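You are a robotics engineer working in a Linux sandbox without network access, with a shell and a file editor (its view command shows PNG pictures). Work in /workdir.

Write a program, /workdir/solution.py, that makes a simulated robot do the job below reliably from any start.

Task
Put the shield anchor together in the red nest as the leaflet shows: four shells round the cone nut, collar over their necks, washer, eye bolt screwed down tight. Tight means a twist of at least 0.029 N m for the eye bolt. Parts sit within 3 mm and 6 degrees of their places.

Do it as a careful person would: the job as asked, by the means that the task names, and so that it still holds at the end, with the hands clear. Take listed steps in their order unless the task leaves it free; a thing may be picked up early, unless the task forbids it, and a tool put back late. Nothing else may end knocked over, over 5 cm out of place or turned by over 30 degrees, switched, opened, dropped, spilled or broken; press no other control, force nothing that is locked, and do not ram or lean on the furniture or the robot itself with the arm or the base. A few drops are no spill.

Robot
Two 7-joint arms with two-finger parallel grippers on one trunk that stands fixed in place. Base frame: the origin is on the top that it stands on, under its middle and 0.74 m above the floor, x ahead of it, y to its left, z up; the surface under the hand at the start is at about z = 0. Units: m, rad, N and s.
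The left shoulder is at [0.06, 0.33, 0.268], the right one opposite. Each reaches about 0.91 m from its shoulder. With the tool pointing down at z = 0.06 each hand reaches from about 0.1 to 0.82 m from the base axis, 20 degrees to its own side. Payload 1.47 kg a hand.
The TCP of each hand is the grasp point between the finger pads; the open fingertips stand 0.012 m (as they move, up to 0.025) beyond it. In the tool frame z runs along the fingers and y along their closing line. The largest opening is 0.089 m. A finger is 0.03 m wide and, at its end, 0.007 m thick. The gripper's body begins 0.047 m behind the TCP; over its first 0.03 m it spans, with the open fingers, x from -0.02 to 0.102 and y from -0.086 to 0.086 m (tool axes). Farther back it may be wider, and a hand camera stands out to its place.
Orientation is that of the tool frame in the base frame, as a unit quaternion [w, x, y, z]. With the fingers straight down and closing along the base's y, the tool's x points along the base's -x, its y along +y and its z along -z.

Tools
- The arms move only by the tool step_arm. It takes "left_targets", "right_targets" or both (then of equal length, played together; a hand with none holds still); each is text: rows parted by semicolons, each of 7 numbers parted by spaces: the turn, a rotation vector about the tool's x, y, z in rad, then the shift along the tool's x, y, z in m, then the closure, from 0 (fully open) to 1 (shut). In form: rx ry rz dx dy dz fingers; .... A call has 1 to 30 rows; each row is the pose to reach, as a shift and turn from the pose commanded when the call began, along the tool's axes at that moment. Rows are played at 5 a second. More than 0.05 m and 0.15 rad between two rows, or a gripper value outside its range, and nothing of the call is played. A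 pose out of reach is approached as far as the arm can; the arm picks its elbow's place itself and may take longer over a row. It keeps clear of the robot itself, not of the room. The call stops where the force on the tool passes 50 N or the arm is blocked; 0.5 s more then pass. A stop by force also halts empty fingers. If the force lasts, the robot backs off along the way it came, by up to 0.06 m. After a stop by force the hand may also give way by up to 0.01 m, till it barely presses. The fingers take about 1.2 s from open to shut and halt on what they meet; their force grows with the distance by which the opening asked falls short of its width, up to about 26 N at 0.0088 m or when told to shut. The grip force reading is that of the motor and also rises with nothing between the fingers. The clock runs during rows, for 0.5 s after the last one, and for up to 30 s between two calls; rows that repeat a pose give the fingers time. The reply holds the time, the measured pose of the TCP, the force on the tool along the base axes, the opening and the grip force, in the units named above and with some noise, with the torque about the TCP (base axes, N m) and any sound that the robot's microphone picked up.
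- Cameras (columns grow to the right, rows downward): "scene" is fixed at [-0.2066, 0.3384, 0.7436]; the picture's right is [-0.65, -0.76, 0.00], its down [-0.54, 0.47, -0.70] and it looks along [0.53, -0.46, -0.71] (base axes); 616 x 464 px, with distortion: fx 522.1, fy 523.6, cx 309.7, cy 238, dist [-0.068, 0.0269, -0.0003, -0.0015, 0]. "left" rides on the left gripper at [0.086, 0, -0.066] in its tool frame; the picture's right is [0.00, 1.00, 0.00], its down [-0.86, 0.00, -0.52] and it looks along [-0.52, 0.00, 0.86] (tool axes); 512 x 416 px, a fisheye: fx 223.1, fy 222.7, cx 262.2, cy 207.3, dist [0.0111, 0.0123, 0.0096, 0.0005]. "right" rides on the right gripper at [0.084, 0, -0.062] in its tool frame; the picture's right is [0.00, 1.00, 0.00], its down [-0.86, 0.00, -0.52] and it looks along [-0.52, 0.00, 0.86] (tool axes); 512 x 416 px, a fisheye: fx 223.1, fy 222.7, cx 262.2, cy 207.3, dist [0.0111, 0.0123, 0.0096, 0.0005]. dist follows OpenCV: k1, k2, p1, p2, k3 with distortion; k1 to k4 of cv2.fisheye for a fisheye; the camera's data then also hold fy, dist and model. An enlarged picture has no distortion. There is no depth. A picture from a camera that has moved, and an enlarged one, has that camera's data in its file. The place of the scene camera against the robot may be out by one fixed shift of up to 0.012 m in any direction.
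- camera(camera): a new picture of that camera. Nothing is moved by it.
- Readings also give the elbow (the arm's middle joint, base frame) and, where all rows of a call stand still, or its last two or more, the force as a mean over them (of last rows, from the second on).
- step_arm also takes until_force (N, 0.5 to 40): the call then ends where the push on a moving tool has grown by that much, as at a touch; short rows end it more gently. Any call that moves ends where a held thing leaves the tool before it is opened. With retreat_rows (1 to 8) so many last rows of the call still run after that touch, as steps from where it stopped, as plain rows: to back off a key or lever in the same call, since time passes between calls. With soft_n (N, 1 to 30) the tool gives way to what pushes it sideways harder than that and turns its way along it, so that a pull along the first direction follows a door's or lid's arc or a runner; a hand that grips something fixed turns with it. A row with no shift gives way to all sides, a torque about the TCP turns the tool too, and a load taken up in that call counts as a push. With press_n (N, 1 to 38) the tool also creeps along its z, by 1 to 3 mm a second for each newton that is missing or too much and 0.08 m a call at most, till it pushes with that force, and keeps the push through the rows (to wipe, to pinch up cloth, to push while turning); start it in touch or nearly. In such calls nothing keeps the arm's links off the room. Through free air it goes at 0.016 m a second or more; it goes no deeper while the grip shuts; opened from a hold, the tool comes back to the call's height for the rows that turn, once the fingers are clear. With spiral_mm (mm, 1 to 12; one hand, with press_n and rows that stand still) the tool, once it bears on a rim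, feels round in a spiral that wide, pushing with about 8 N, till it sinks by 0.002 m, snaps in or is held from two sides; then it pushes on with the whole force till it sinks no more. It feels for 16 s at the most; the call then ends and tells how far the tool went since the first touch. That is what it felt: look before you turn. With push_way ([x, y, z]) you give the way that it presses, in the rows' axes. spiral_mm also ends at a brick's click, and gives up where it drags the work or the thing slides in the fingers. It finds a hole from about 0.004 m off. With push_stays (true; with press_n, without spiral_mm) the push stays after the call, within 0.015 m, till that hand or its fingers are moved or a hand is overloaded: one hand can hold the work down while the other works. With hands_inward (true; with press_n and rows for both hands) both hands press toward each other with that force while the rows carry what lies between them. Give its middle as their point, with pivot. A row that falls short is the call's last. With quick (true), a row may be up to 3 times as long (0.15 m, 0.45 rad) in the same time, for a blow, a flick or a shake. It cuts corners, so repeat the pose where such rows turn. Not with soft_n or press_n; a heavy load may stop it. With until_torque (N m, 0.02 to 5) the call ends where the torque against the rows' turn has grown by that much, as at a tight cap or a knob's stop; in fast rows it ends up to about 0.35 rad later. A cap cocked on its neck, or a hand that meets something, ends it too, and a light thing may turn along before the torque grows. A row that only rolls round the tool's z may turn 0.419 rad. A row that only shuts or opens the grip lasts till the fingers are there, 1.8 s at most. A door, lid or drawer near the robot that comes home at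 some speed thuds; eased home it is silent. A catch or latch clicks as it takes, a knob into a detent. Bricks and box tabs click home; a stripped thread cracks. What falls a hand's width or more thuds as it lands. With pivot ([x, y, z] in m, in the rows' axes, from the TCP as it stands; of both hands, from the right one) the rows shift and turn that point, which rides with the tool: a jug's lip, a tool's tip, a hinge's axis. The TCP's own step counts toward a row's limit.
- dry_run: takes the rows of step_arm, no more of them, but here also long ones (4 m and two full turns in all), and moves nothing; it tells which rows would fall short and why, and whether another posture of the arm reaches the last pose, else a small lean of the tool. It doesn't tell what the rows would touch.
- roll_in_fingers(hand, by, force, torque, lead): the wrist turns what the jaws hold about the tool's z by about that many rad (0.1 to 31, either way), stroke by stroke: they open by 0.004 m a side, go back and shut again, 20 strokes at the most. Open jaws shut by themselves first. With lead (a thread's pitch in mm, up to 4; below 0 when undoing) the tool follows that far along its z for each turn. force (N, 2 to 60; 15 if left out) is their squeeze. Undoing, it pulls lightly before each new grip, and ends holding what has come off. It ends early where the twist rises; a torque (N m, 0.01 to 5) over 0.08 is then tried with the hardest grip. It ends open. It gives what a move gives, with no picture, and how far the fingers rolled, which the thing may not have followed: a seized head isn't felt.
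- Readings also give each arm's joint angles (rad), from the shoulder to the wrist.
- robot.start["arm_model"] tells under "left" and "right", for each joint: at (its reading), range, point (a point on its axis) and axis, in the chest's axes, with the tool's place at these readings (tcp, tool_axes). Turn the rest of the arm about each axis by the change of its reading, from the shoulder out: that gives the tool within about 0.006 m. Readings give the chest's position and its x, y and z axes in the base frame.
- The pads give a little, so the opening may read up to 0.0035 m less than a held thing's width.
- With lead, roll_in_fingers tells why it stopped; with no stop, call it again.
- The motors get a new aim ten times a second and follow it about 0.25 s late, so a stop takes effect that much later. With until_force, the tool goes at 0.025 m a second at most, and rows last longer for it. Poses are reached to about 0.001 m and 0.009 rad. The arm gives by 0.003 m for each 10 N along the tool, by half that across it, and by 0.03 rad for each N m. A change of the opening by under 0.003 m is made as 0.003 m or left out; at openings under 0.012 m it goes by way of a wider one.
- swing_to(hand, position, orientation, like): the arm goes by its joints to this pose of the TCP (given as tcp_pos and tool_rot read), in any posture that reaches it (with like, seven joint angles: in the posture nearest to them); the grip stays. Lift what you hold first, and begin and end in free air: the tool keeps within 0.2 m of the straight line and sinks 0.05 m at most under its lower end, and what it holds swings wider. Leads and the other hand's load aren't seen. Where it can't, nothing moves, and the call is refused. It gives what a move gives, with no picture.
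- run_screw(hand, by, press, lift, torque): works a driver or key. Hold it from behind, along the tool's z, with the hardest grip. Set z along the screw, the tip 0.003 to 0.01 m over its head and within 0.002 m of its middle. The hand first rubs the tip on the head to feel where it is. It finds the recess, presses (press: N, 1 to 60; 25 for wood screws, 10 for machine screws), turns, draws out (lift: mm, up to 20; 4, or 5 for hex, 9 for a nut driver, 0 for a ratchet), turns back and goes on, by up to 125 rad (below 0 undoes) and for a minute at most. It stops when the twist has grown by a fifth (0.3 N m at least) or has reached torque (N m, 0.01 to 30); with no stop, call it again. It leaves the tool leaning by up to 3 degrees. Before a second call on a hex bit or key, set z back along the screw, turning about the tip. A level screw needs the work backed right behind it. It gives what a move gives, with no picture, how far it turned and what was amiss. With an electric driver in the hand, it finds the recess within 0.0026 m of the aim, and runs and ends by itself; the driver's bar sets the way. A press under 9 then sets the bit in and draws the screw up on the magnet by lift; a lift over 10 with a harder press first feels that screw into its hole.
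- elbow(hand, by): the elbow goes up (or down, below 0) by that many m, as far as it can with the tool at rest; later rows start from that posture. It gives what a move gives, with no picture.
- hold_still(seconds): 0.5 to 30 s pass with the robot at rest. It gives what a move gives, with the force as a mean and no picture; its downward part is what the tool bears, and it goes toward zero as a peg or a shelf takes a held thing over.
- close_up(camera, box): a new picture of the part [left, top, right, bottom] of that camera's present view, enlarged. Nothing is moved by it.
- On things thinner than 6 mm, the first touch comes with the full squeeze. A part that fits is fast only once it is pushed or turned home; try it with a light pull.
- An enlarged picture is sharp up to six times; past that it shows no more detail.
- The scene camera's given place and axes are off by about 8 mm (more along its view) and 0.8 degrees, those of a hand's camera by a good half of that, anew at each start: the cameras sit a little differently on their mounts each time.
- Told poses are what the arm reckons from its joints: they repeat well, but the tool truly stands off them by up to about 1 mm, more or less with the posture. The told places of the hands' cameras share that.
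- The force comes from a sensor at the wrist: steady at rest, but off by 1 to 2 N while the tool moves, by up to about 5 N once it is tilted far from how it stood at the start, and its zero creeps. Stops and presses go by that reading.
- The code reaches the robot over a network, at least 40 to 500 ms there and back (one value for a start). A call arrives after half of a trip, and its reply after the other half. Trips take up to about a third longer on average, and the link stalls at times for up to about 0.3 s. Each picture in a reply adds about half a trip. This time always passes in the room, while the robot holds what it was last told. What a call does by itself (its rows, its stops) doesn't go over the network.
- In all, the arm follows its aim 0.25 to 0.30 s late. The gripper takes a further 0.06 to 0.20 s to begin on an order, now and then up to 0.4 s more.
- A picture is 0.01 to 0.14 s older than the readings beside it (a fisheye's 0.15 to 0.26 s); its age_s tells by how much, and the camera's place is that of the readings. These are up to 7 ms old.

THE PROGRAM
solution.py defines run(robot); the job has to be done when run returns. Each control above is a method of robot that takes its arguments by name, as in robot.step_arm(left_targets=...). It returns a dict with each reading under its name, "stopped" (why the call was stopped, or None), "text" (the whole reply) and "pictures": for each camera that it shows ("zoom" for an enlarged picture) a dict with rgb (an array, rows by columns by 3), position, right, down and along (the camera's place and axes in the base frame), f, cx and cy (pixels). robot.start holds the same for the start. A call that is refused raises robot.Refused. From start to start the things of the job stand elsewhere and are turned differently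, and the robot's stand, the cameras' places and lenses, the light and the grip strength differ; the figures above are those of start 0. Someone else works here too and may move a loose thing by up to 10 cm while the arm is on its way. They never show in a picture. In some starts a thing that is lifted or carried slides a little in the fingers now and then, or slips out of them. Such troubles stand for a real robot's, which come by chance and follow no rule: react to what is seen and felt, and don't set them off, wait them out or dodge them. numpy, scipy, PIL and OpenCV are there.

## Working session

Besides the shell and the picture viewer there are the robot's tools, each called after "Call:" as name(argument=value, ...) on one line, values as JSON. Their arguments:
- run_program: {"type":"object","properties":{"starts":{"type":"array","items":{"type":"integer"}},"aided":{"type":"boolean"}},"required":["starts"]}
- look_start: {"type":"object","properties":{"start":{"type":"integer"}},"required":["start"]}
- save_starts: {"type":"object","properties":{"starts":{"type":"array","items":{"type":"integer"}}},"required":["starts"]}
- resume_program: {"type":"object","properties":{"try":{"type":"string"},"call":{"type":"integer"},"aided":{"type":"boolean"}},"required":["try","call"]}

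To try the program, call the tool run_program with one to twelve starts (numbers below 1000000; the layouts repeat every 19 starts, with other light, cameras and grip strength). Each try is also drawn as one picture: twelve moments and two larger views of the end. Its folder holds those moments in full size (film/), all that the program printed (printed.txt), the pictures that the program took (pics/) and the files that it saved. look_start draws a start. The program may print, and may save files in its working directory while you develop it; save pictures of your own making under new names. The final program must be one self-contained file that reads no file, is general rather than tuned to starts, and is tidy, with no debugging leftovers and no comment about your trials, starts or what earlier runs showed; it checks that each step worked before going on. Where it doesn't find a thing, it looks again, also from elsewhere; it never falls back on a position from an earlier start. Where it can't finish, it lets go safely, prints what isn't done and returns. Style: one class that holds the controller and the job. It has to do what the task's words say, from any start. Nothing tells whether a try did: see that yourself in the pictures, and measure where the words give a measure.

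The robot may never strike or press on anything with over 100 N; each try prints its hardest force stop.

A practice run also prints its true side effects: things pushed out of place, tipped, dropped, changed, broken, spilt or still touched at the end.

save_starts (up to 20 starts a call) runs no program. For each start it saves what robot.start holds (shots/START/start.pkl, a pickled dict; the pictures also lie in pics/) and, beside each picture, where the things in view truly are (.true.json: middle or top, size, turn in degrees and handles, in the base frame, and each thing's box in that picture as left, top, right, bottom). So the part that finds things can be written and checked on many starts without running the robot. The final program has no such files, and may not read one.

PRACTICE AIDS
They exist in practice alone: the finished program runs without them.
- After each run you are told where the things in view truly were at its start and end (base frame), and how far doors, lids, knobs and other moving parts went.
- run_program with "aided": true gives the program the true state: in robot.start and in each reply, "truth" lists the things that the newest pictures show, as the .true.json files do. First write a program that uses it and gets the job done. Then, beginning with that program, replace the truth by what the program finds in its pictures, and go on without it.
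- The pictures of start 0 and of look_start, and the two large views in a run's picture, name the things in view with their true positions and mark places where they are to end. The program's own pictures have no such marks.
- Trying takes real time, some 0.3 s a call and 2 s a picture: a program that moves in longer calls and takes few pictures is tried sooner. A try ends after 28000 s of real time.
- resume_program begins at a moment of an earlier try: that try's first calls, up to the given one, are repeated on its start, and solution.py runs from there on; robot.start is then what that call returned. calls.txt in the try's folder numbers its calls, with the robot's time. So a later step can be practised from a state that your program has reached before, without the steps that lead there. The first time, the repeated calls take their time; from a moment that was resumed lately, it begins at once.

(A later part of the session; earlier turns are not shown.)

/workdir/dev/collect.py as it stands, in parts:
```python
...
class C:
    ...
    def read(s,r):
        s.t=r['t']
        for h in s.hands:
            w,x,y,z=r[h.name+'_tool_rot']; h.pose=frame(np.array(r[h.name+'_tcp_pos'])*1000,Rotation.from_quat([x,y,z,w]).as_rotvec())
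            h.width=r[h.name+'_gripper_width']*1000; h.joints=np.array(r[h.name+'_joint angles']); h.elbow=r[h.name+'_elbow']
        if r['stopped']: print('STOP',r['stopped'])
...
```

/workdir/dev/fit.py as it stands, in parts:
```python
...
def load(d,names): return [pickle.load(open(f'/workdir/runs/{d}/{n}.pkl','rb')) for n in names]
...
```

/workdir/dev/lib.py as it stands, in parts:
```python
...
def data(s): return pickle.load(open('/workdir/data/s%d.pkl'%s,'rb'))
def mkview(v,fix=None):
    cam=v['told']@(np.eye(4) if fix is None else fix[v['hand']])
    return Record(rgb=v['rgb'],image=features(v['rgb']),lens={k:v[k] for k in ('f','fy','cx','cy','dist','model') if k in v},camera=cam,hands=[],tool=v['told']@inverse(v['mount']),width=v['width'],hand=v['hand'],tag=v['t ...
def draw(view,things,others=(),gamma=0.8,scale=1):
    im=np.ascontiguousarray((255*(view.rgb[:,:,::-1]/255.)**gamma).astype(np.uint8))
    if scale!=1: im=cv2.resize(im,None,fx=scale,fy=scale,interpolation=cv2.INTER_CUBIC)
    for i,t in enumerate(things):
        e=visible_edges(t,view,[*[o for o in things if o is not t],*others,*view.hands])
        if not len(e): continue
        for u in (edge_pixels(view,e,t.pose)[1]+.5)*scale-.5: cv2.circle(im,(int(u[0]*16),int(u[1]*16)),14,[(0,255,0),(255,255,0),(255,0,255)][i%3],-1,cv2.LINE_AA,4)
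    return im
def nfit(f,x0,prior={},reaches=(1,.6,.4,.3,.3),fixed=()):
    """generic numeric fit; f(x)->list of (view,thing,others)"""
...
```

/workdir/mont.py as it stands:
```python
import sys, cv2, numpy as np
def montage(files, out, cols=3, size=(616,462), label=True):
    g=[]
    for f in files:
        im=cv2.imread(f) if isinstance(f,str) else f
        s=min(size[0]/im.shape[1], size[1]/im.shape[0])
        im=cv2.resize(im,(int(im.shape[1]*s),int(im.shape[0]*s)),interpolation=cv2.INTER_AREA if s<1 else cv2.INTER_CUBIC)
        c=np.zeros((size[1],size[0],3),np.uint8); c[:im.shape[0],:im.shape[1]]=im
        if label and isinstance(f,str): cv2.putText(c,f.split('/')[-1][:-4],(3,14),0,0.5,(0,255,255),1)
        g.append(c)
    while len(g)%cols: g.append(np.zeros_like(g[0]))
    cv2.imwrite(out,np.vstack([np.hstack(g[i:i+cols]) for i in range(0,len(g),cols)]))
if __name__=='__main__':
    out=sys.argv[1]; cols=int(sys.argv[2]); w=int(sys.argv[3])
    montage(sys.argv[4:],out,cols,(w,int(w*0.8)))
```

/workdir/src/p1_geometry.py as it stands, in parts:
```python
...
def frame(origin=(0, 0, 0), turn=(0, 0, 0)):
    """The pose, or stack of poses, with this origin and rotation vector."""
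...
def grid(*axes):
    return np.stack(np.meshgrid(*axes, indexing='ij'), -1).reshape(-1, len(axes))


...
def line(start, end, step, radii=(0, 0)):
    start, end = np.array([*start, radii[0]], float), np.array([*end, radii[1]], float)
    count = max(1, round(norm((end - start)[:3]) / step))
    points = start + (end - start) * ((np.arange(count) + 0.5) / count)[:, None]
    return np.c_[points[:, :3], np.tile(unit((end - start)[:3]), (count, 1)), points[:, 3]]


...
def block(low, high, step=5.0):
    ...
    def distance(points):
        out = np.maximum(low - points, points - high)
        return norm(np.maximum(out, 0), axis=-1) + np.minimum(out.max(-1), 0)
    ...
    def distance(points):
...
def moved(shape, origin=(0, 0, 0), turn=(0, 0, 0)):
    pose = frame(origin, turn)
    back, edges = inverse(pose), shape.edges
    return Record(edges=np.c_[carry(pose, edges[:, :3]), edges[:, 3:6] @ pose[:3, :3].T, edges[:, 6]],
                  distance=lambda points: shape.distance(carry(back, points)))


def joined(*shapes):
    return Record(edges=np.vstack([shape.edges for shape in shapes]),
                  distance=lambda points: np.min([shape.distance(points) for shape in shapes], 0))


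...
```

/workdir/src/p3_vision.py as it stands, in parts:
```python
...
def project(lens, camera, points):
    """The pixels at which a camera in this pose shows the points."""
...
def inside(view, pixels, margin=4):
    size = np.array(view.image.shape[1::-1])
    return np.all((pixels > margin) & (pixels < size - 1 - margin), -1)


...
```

View /workdir/v/a.png

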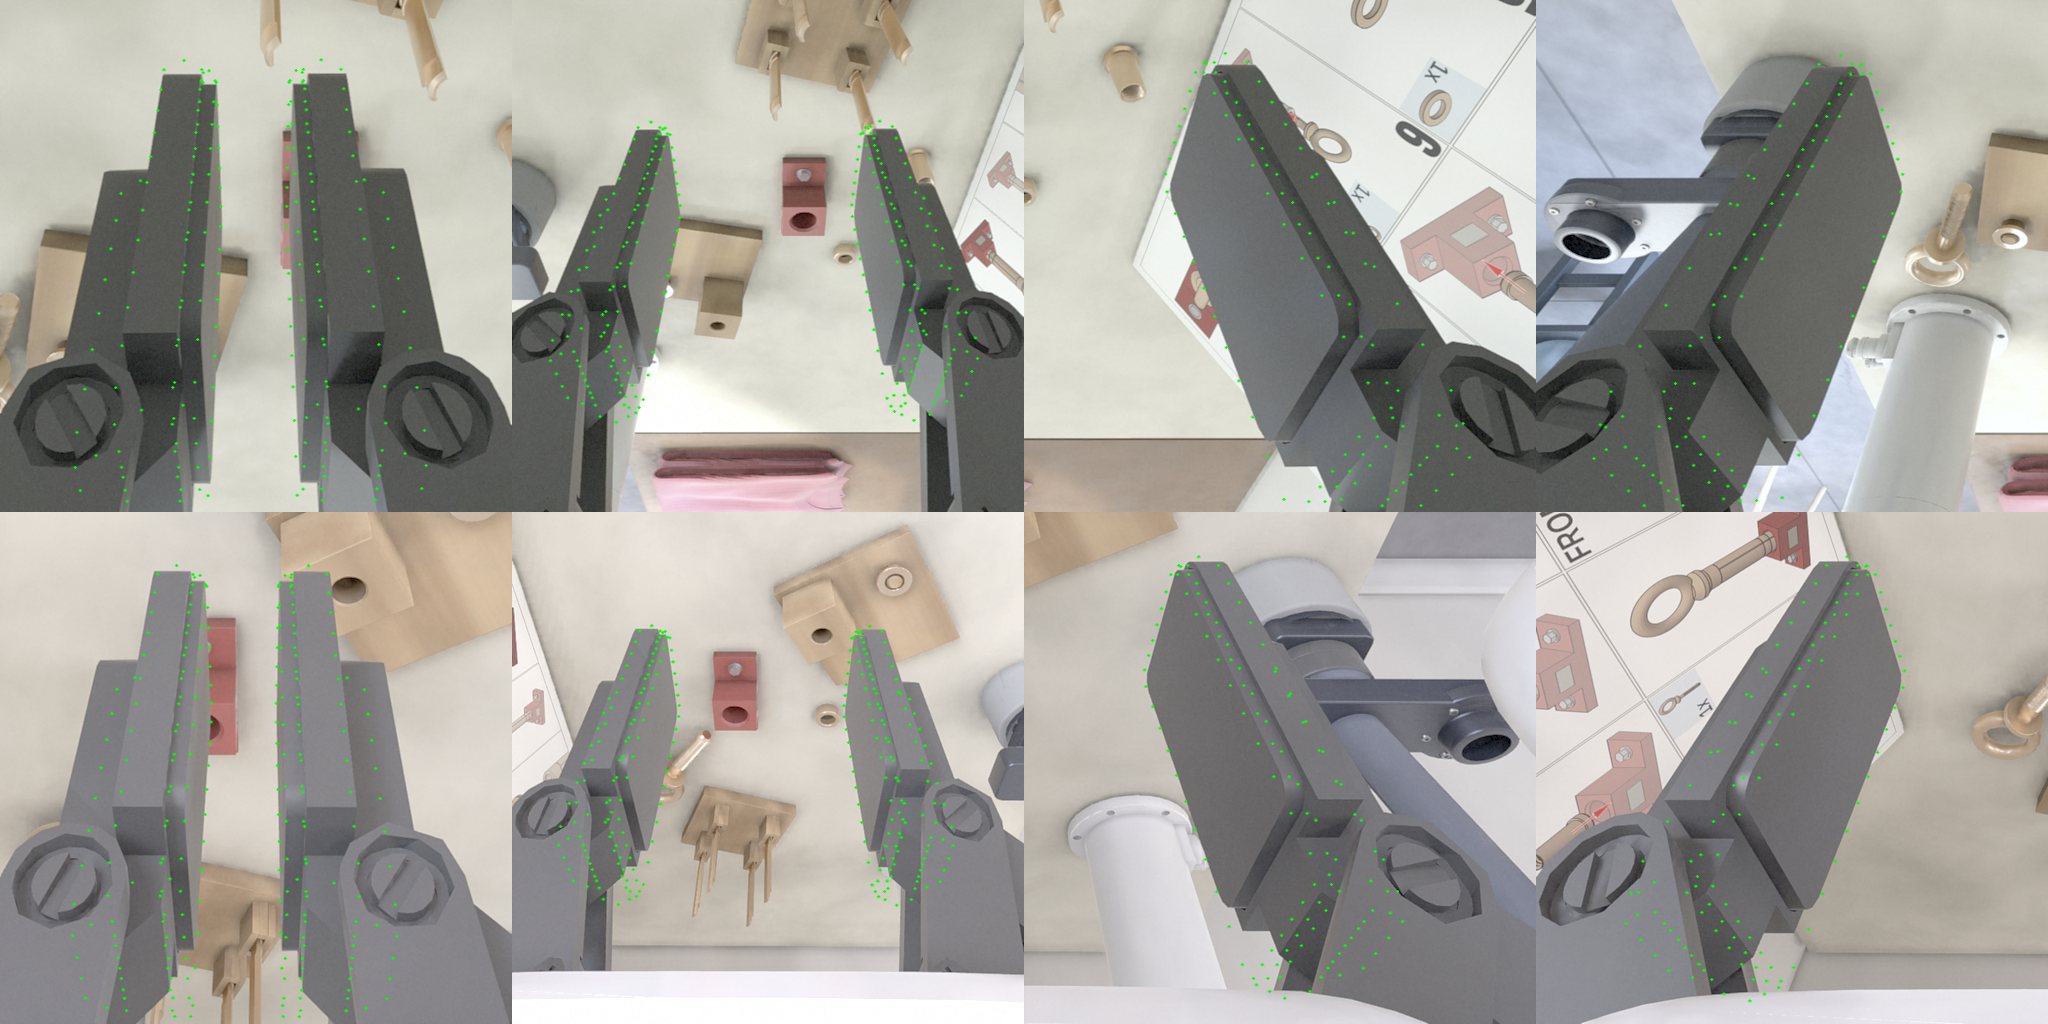

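```bash
cd /workdir/dev; cat > m_finger2.py <<'E'
from lib import *
import lib
C=pickle.load(open('/workdir/data/cal_nest.pkl','rb'))
def nblock(lo,hi,n):
    b=block(lo,hi); cs=grid(*zip(lo,hi))
    b.edges=np.vstack([line(a,c,norm(a-c)/n[int(np.argmax(a!=c))]) for a in cs for c in cs if np.sum(a!=c)==1 and np.all(a<=c)]); return b
def fingers(w,t,x):
    F=joined(nblock((-x['a'],x['p'],-x['len']),(x['a'],x['q'],0),(10,3,12)),nblock((-x['pa'],0,-x['plen']),(x['pa'],x['p'],-x['pi']),(8,1,10)),nblock((-x['ra'],x['q'],-37),(x['ra'],x['r'],-x['ri']),(4,3,8)))
    F=moved(F,(0,w/2,t)); return joined(F,moved(F,turn=(0,0,PI)))
x=dict(a=15,p=2,q=7,len=38,pa=14,plen=37,pi=1,ra=8,r=12.5,ri=15,t0=24.5,t1=22.5,t2=11.5); pr={}
S=[(9,'left'),(11,'right'),(1,'right'),(3,'right'),(4,'left'),(15,'right'),(10,'left'),(5,'left')]; W=[]
for k,(s,h) in enumerate(S):
    for j in range(6): x[f'c{k}{j}']=0; pr[f'c{k}{j}']=(.4,.12)[j//3]
    for i,v in enumerate([v for v in data(s)['views'] if v['tag']=='fing' and v['hand']==h]):
        i=min(i,2); w=mkview(v,C[s]); W.append((k,i,w)); x[f'w{k}{i}']=(10,45,88.8)[i]; pr[f'w{k}{i}']=.2
def f(x):
    o=[]
    for k,i,w in W:
        w=Record(**vars(w)); w.camera=w.camera@frame([x[f'c{k}{j}'] for j in range(3)],np.radians([x[f'c{k}{j}'] for j in range(3,6)]))
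        o.append((w,Record(shape=fingers(x[f'w{k}{i}'],x[f't{i}'],x),pose=w.tool),[]))
    return o
x,sd,q=nfit(f,x,pr,(1.5,1,.7,.5,.3,.3))
print(q,' '.join('%s=%.2f(%.2f)'%(k,x[k],sd[k]) for k in x if k[0] not in 'cw'))
for k in range(len(S)): print(np.array([x[f'c{k}{j}'] for j in range(6)]),np.array([x[f'w{k}{j}'] for j in range(3)]))
montage([draw(w,[t],gamma=.5) for w,t,o in f(x)[:4]],'/workdir/v/a.png',4,(512,512))
E
time OMP_NUM_THREADS=1 python3 m_finger2.py
```

```text
0.6045011016682404 a=14.40(0.03) p=2.00(0.01) q=7.25(0.01) len=37.96(0.02) pa=14.64(0.02) plen=37.91(0.02) pi=2.29(0.04) ra=7.79(0.03) r=13.94(0.02) ri=14.44(0.09) t0=23.00(0.15) t1=21.47(0.15) t2=12.03(0.15)
[-0.23  0.05 -0.06 -0.01 -0.04  0.02] [10.03 45.18 88.77]
[ 0.06  0.94  0.7  -0.14 -0.02 -0.03] [10.45 45.53 88.77]
[ 0.02  0.1  -0.01 -0.03 -0.05  0.12] [10.16 45.22 88.9 ]
[ 0.62  0.45  0.73 -0.03  0.03  0.03] [ 9.27 45.28 88.79]
[ 0.1   0.39 -0.34 -0.06 -0.08  0.  ] [ 7.78 43.28 89.31]
[-0.36 -0.24  0.33  0.01  0.01  0.11] [ 9.45 45.48 89.  ]
[-0.12  0.96  0.19 -0.11 -0.04  0.11] [ 9.67 44.88 89.28]
[ 0.27  1.1   0.73 -0.17 -0.09 -0.01] [10.38 45.35 88.63]
real	1m22.405s
user	1m22.124s
sys	0m0.252s
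```

View /workdir/v/a.png

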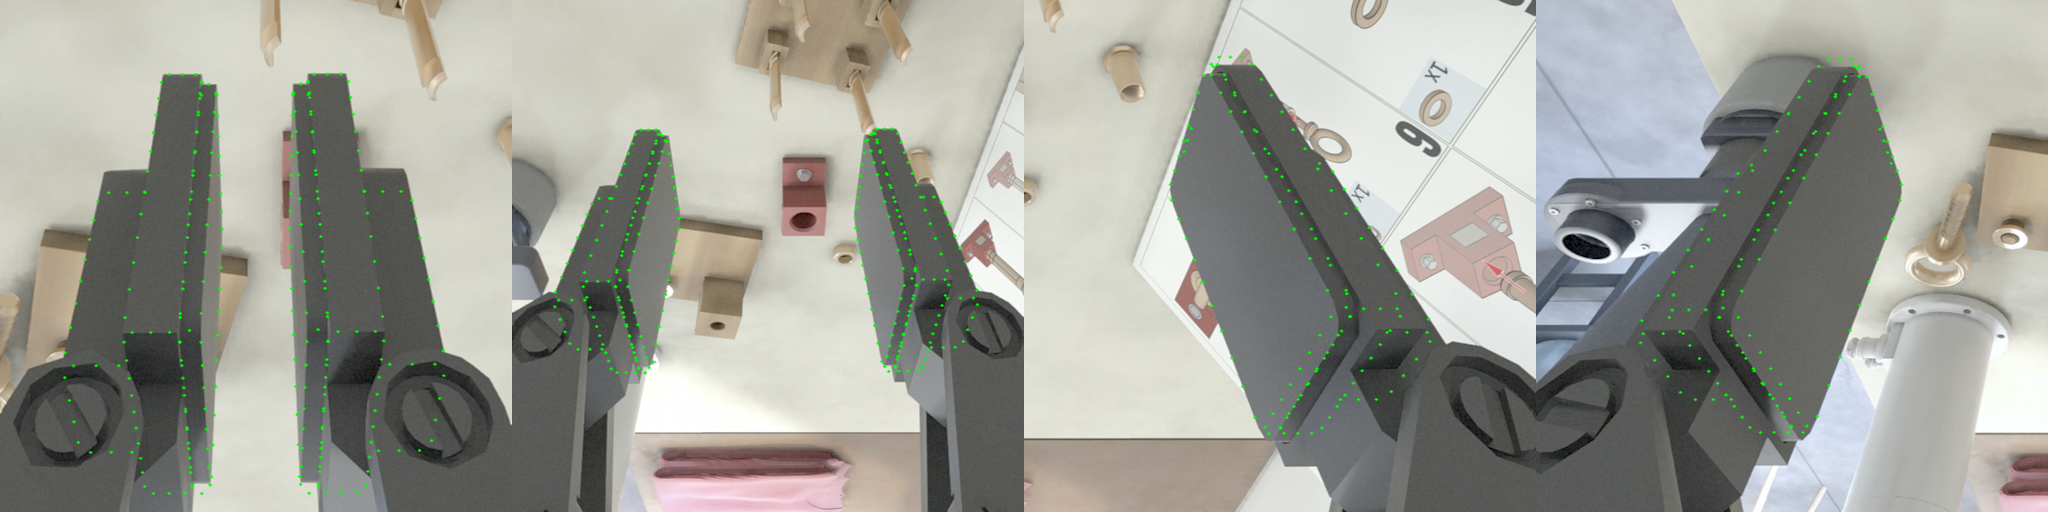

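```bash
cd /workdir/dev; python3 - <<'E'
s=open('m_finger2.py').read()
a=s.index("def fingers"); b=s.index("S=[(9")
s=s[:a]+'''def L(a,b,n): return line(a,b,norm(np.subtract(a,b))/n)
def fingers(w,t,x):
    a,p,q,ra,r,ri,pa,pi,pl,ln=[x[k] for k in 'a p q ra r ri pa pi plen len'.split()]
    E=[L((a,p+.5,0),(a,q-.5,0),4),L((a,q,-2),(a,q,-11),5),L((a,p+.5,-ln),(a,q-.5,-ln),3),L((ra,q+2,-ri),(ra,r-1,-ri),4),L((ra,r,-ri-2),(ra,r,-32),8),
       L((-x['pb'],0,-4),(-x['pb'],0,-33),12),L((11,0,-pi),(-11,0,-pi),10),L((11,0,-pl),(-11,0,-pl),8),L((pa,0,-5),(pa,0,-33),8),L((a,q,-20),(a,q,-35),5)]
    F=Record(edges=np.vstack(E),distance=joined(block((-a,p,-ln),(a,q,0)),block((-x['pb'],0,-pl),(pa,p,-pi)),block((-ra,q,-37),(ra,r,-ri))).distance)
    F=moved(F,(0,w/2,t)); M=Record(edges=F.edges*(1,-1,1,1,-1,1,1),distance=lambda P:F.distance(P*(1,-1,1))); return joined(F,M)
x=dict(a=14.5,p=2,q=7.25,len=37.5,pa=14,pb=14,plen=37,pi=1,ra=8,r=13.9,ri=11,t0=23,t1=21.4,t2=10.3); pr={}
'''+s[b:]
s=s.replace("(1.5,1,.7,.5,.3,.3)","(2,1.5,1.5,1,.7,.5,.3,.3)").replace("=(10,45,88.8)[i]; pr[f'w{k}{i}']=.2","=w.width if i<2 else 88.8; pr[f'w{k}{i}']=.2")
open('m_finger2.py','w').write(s)
E
time OMP_NUM_THREADS=1 python3 m_finger2.py
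```

```text
0.9638324873096447 a=16.73(0.16) p=1.95(1000.00) q=6.94(0.02) len=37.34(0.04) pa=15.50(0.15) pb=13.73(0.16) plen=36.08(0.05) pi=-1.18(0.05) ra=8.71(0.16) r=13.89(0.02) ri=8.95(0.06) t0=21.38(0.17) t1=19.79(0.17) t2=8.66(0.17)
[-0.24 -0.42 -0.52  0.18 -0.02  0.04] [10.07 45.16 88.68]
[ 0.    0.48  0.35  0.06  0.01 -0.05] [10.49 45.46 88.63]
[ 0.09 -0.43 -0.26  0.11 -0.08  0.14] [10.16 45.09 88.72]
[ 0.63 -0.1   0.26  0.12  0.05  0.06] [ 9.32 45.31 88.73]
[-0.93  0.14 -0.16  0.03 -0.04  0.02] [ 9.69 44.69 88.53]
[-0.27 -0.75  0.02  0.14 -0.04  0.1 ] [ 9.47 45.44 88.82]
[-0.18  0.46  0.21  0.09 -0.02  0.09] [ 9.65 44.64 89.  ]
[ 0.21  0.61  0.1  -0.02 -0.04  0.02] [10.44 45.43 88.61]
real	1m23.616s
user	1m23.355s
sys	0m0.232s
```

View /workdir/v/a.png

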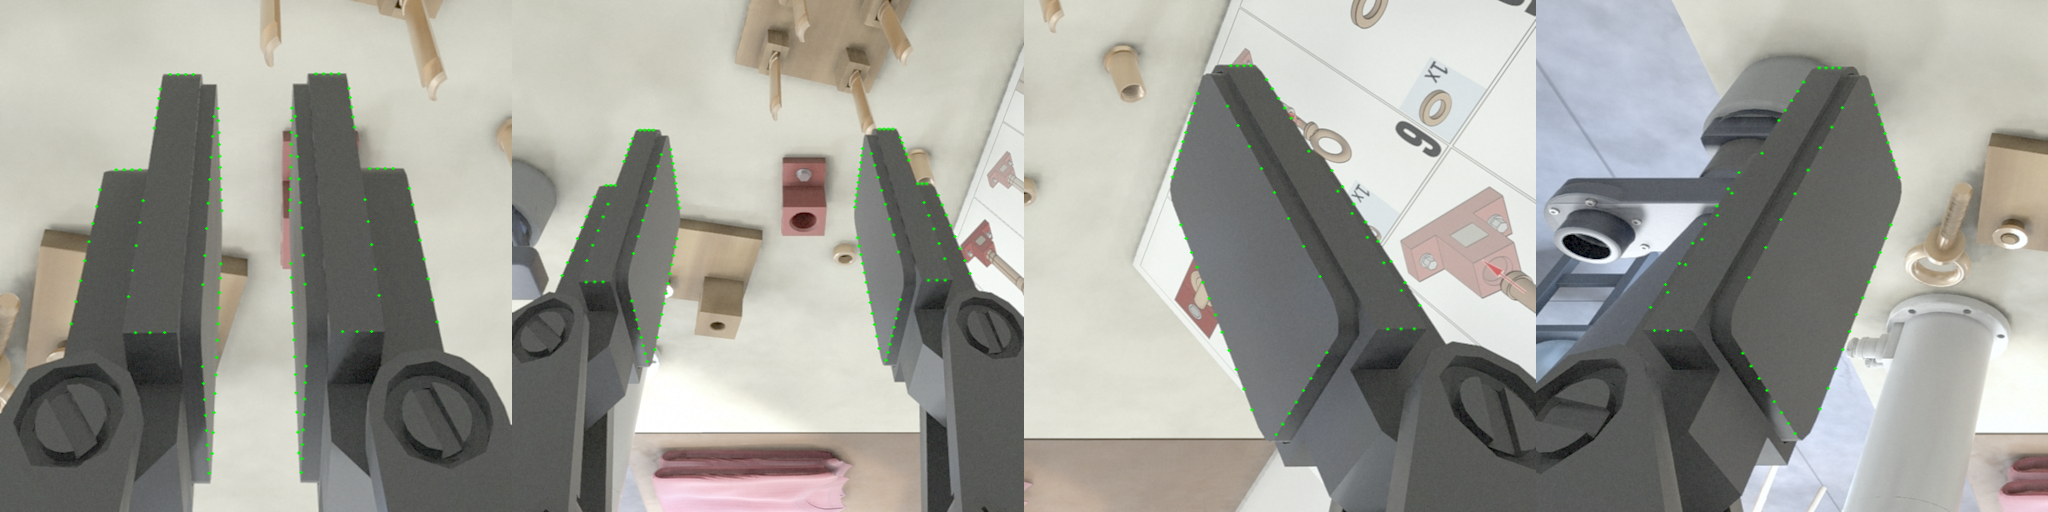

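```bash
cd /workdir/dev; cat > chroma.py <<'E'
from lib import *
C=pickle.load(open('/workdir/data/cal_nest.pkl','rb'))
ims=[]
for s in (0,3,7,10,12,17):
    for v in data(s)['views']:
        if (v['tag'],v['hand']) in (('back','right'),('park','left')):
            w=mkview(v,C[s]); G=grid(np.arange(50,400,10),np.arange(-420,420,10),[0]); uv=project(w.lens,w.camera,G); ok=inside(w,uv)&(w.rgb[np.clip(uv[:,1],0,415).astype(int),np.clip(uv[:,0],0,511).astype(int)].max(1)>40); uv=uv[ok].astype(int)
            m=np.median(w.image[uv[:,1],uv[:,0]],0); d=w.image-m; print(s,m)
            ims.append(w.rgb[:,:,::-1]); ims.append(cv2.applyColorMap(np.clip(128+d[...,1]*160,0,255).astype(np.uint8),cv2.COLORMAP_TURBO)); ims.append(cv2.applyColorMap(np.clip(128+d[...,2]*250,0,255).astype(np.uint8),cv2.COLORMAP_TURBO))
montage(ims,'/workdir/v/a.png',6,(340,276))
E
python3 chroma.py | tr '\n' ' '
```

```text
0 [4.86 0.06 0.22] 0 [4.85 0.05 0.21] 3 [5.01 0.11 0.16] 3 [4.75 0.04 0.16] 7 [5.11 0.07 0.12] 7 [5.05 0.21 0.2 ] 10 [4.9  0.14 0.22] 10 [4.7  0.13 0.2 ] 12 [5.02 0.23 0.33] 12 [4.97 0.14 0.31] 17 [4.87 0.12 0.16] 17 [4.99 0.11 0.21] 
```

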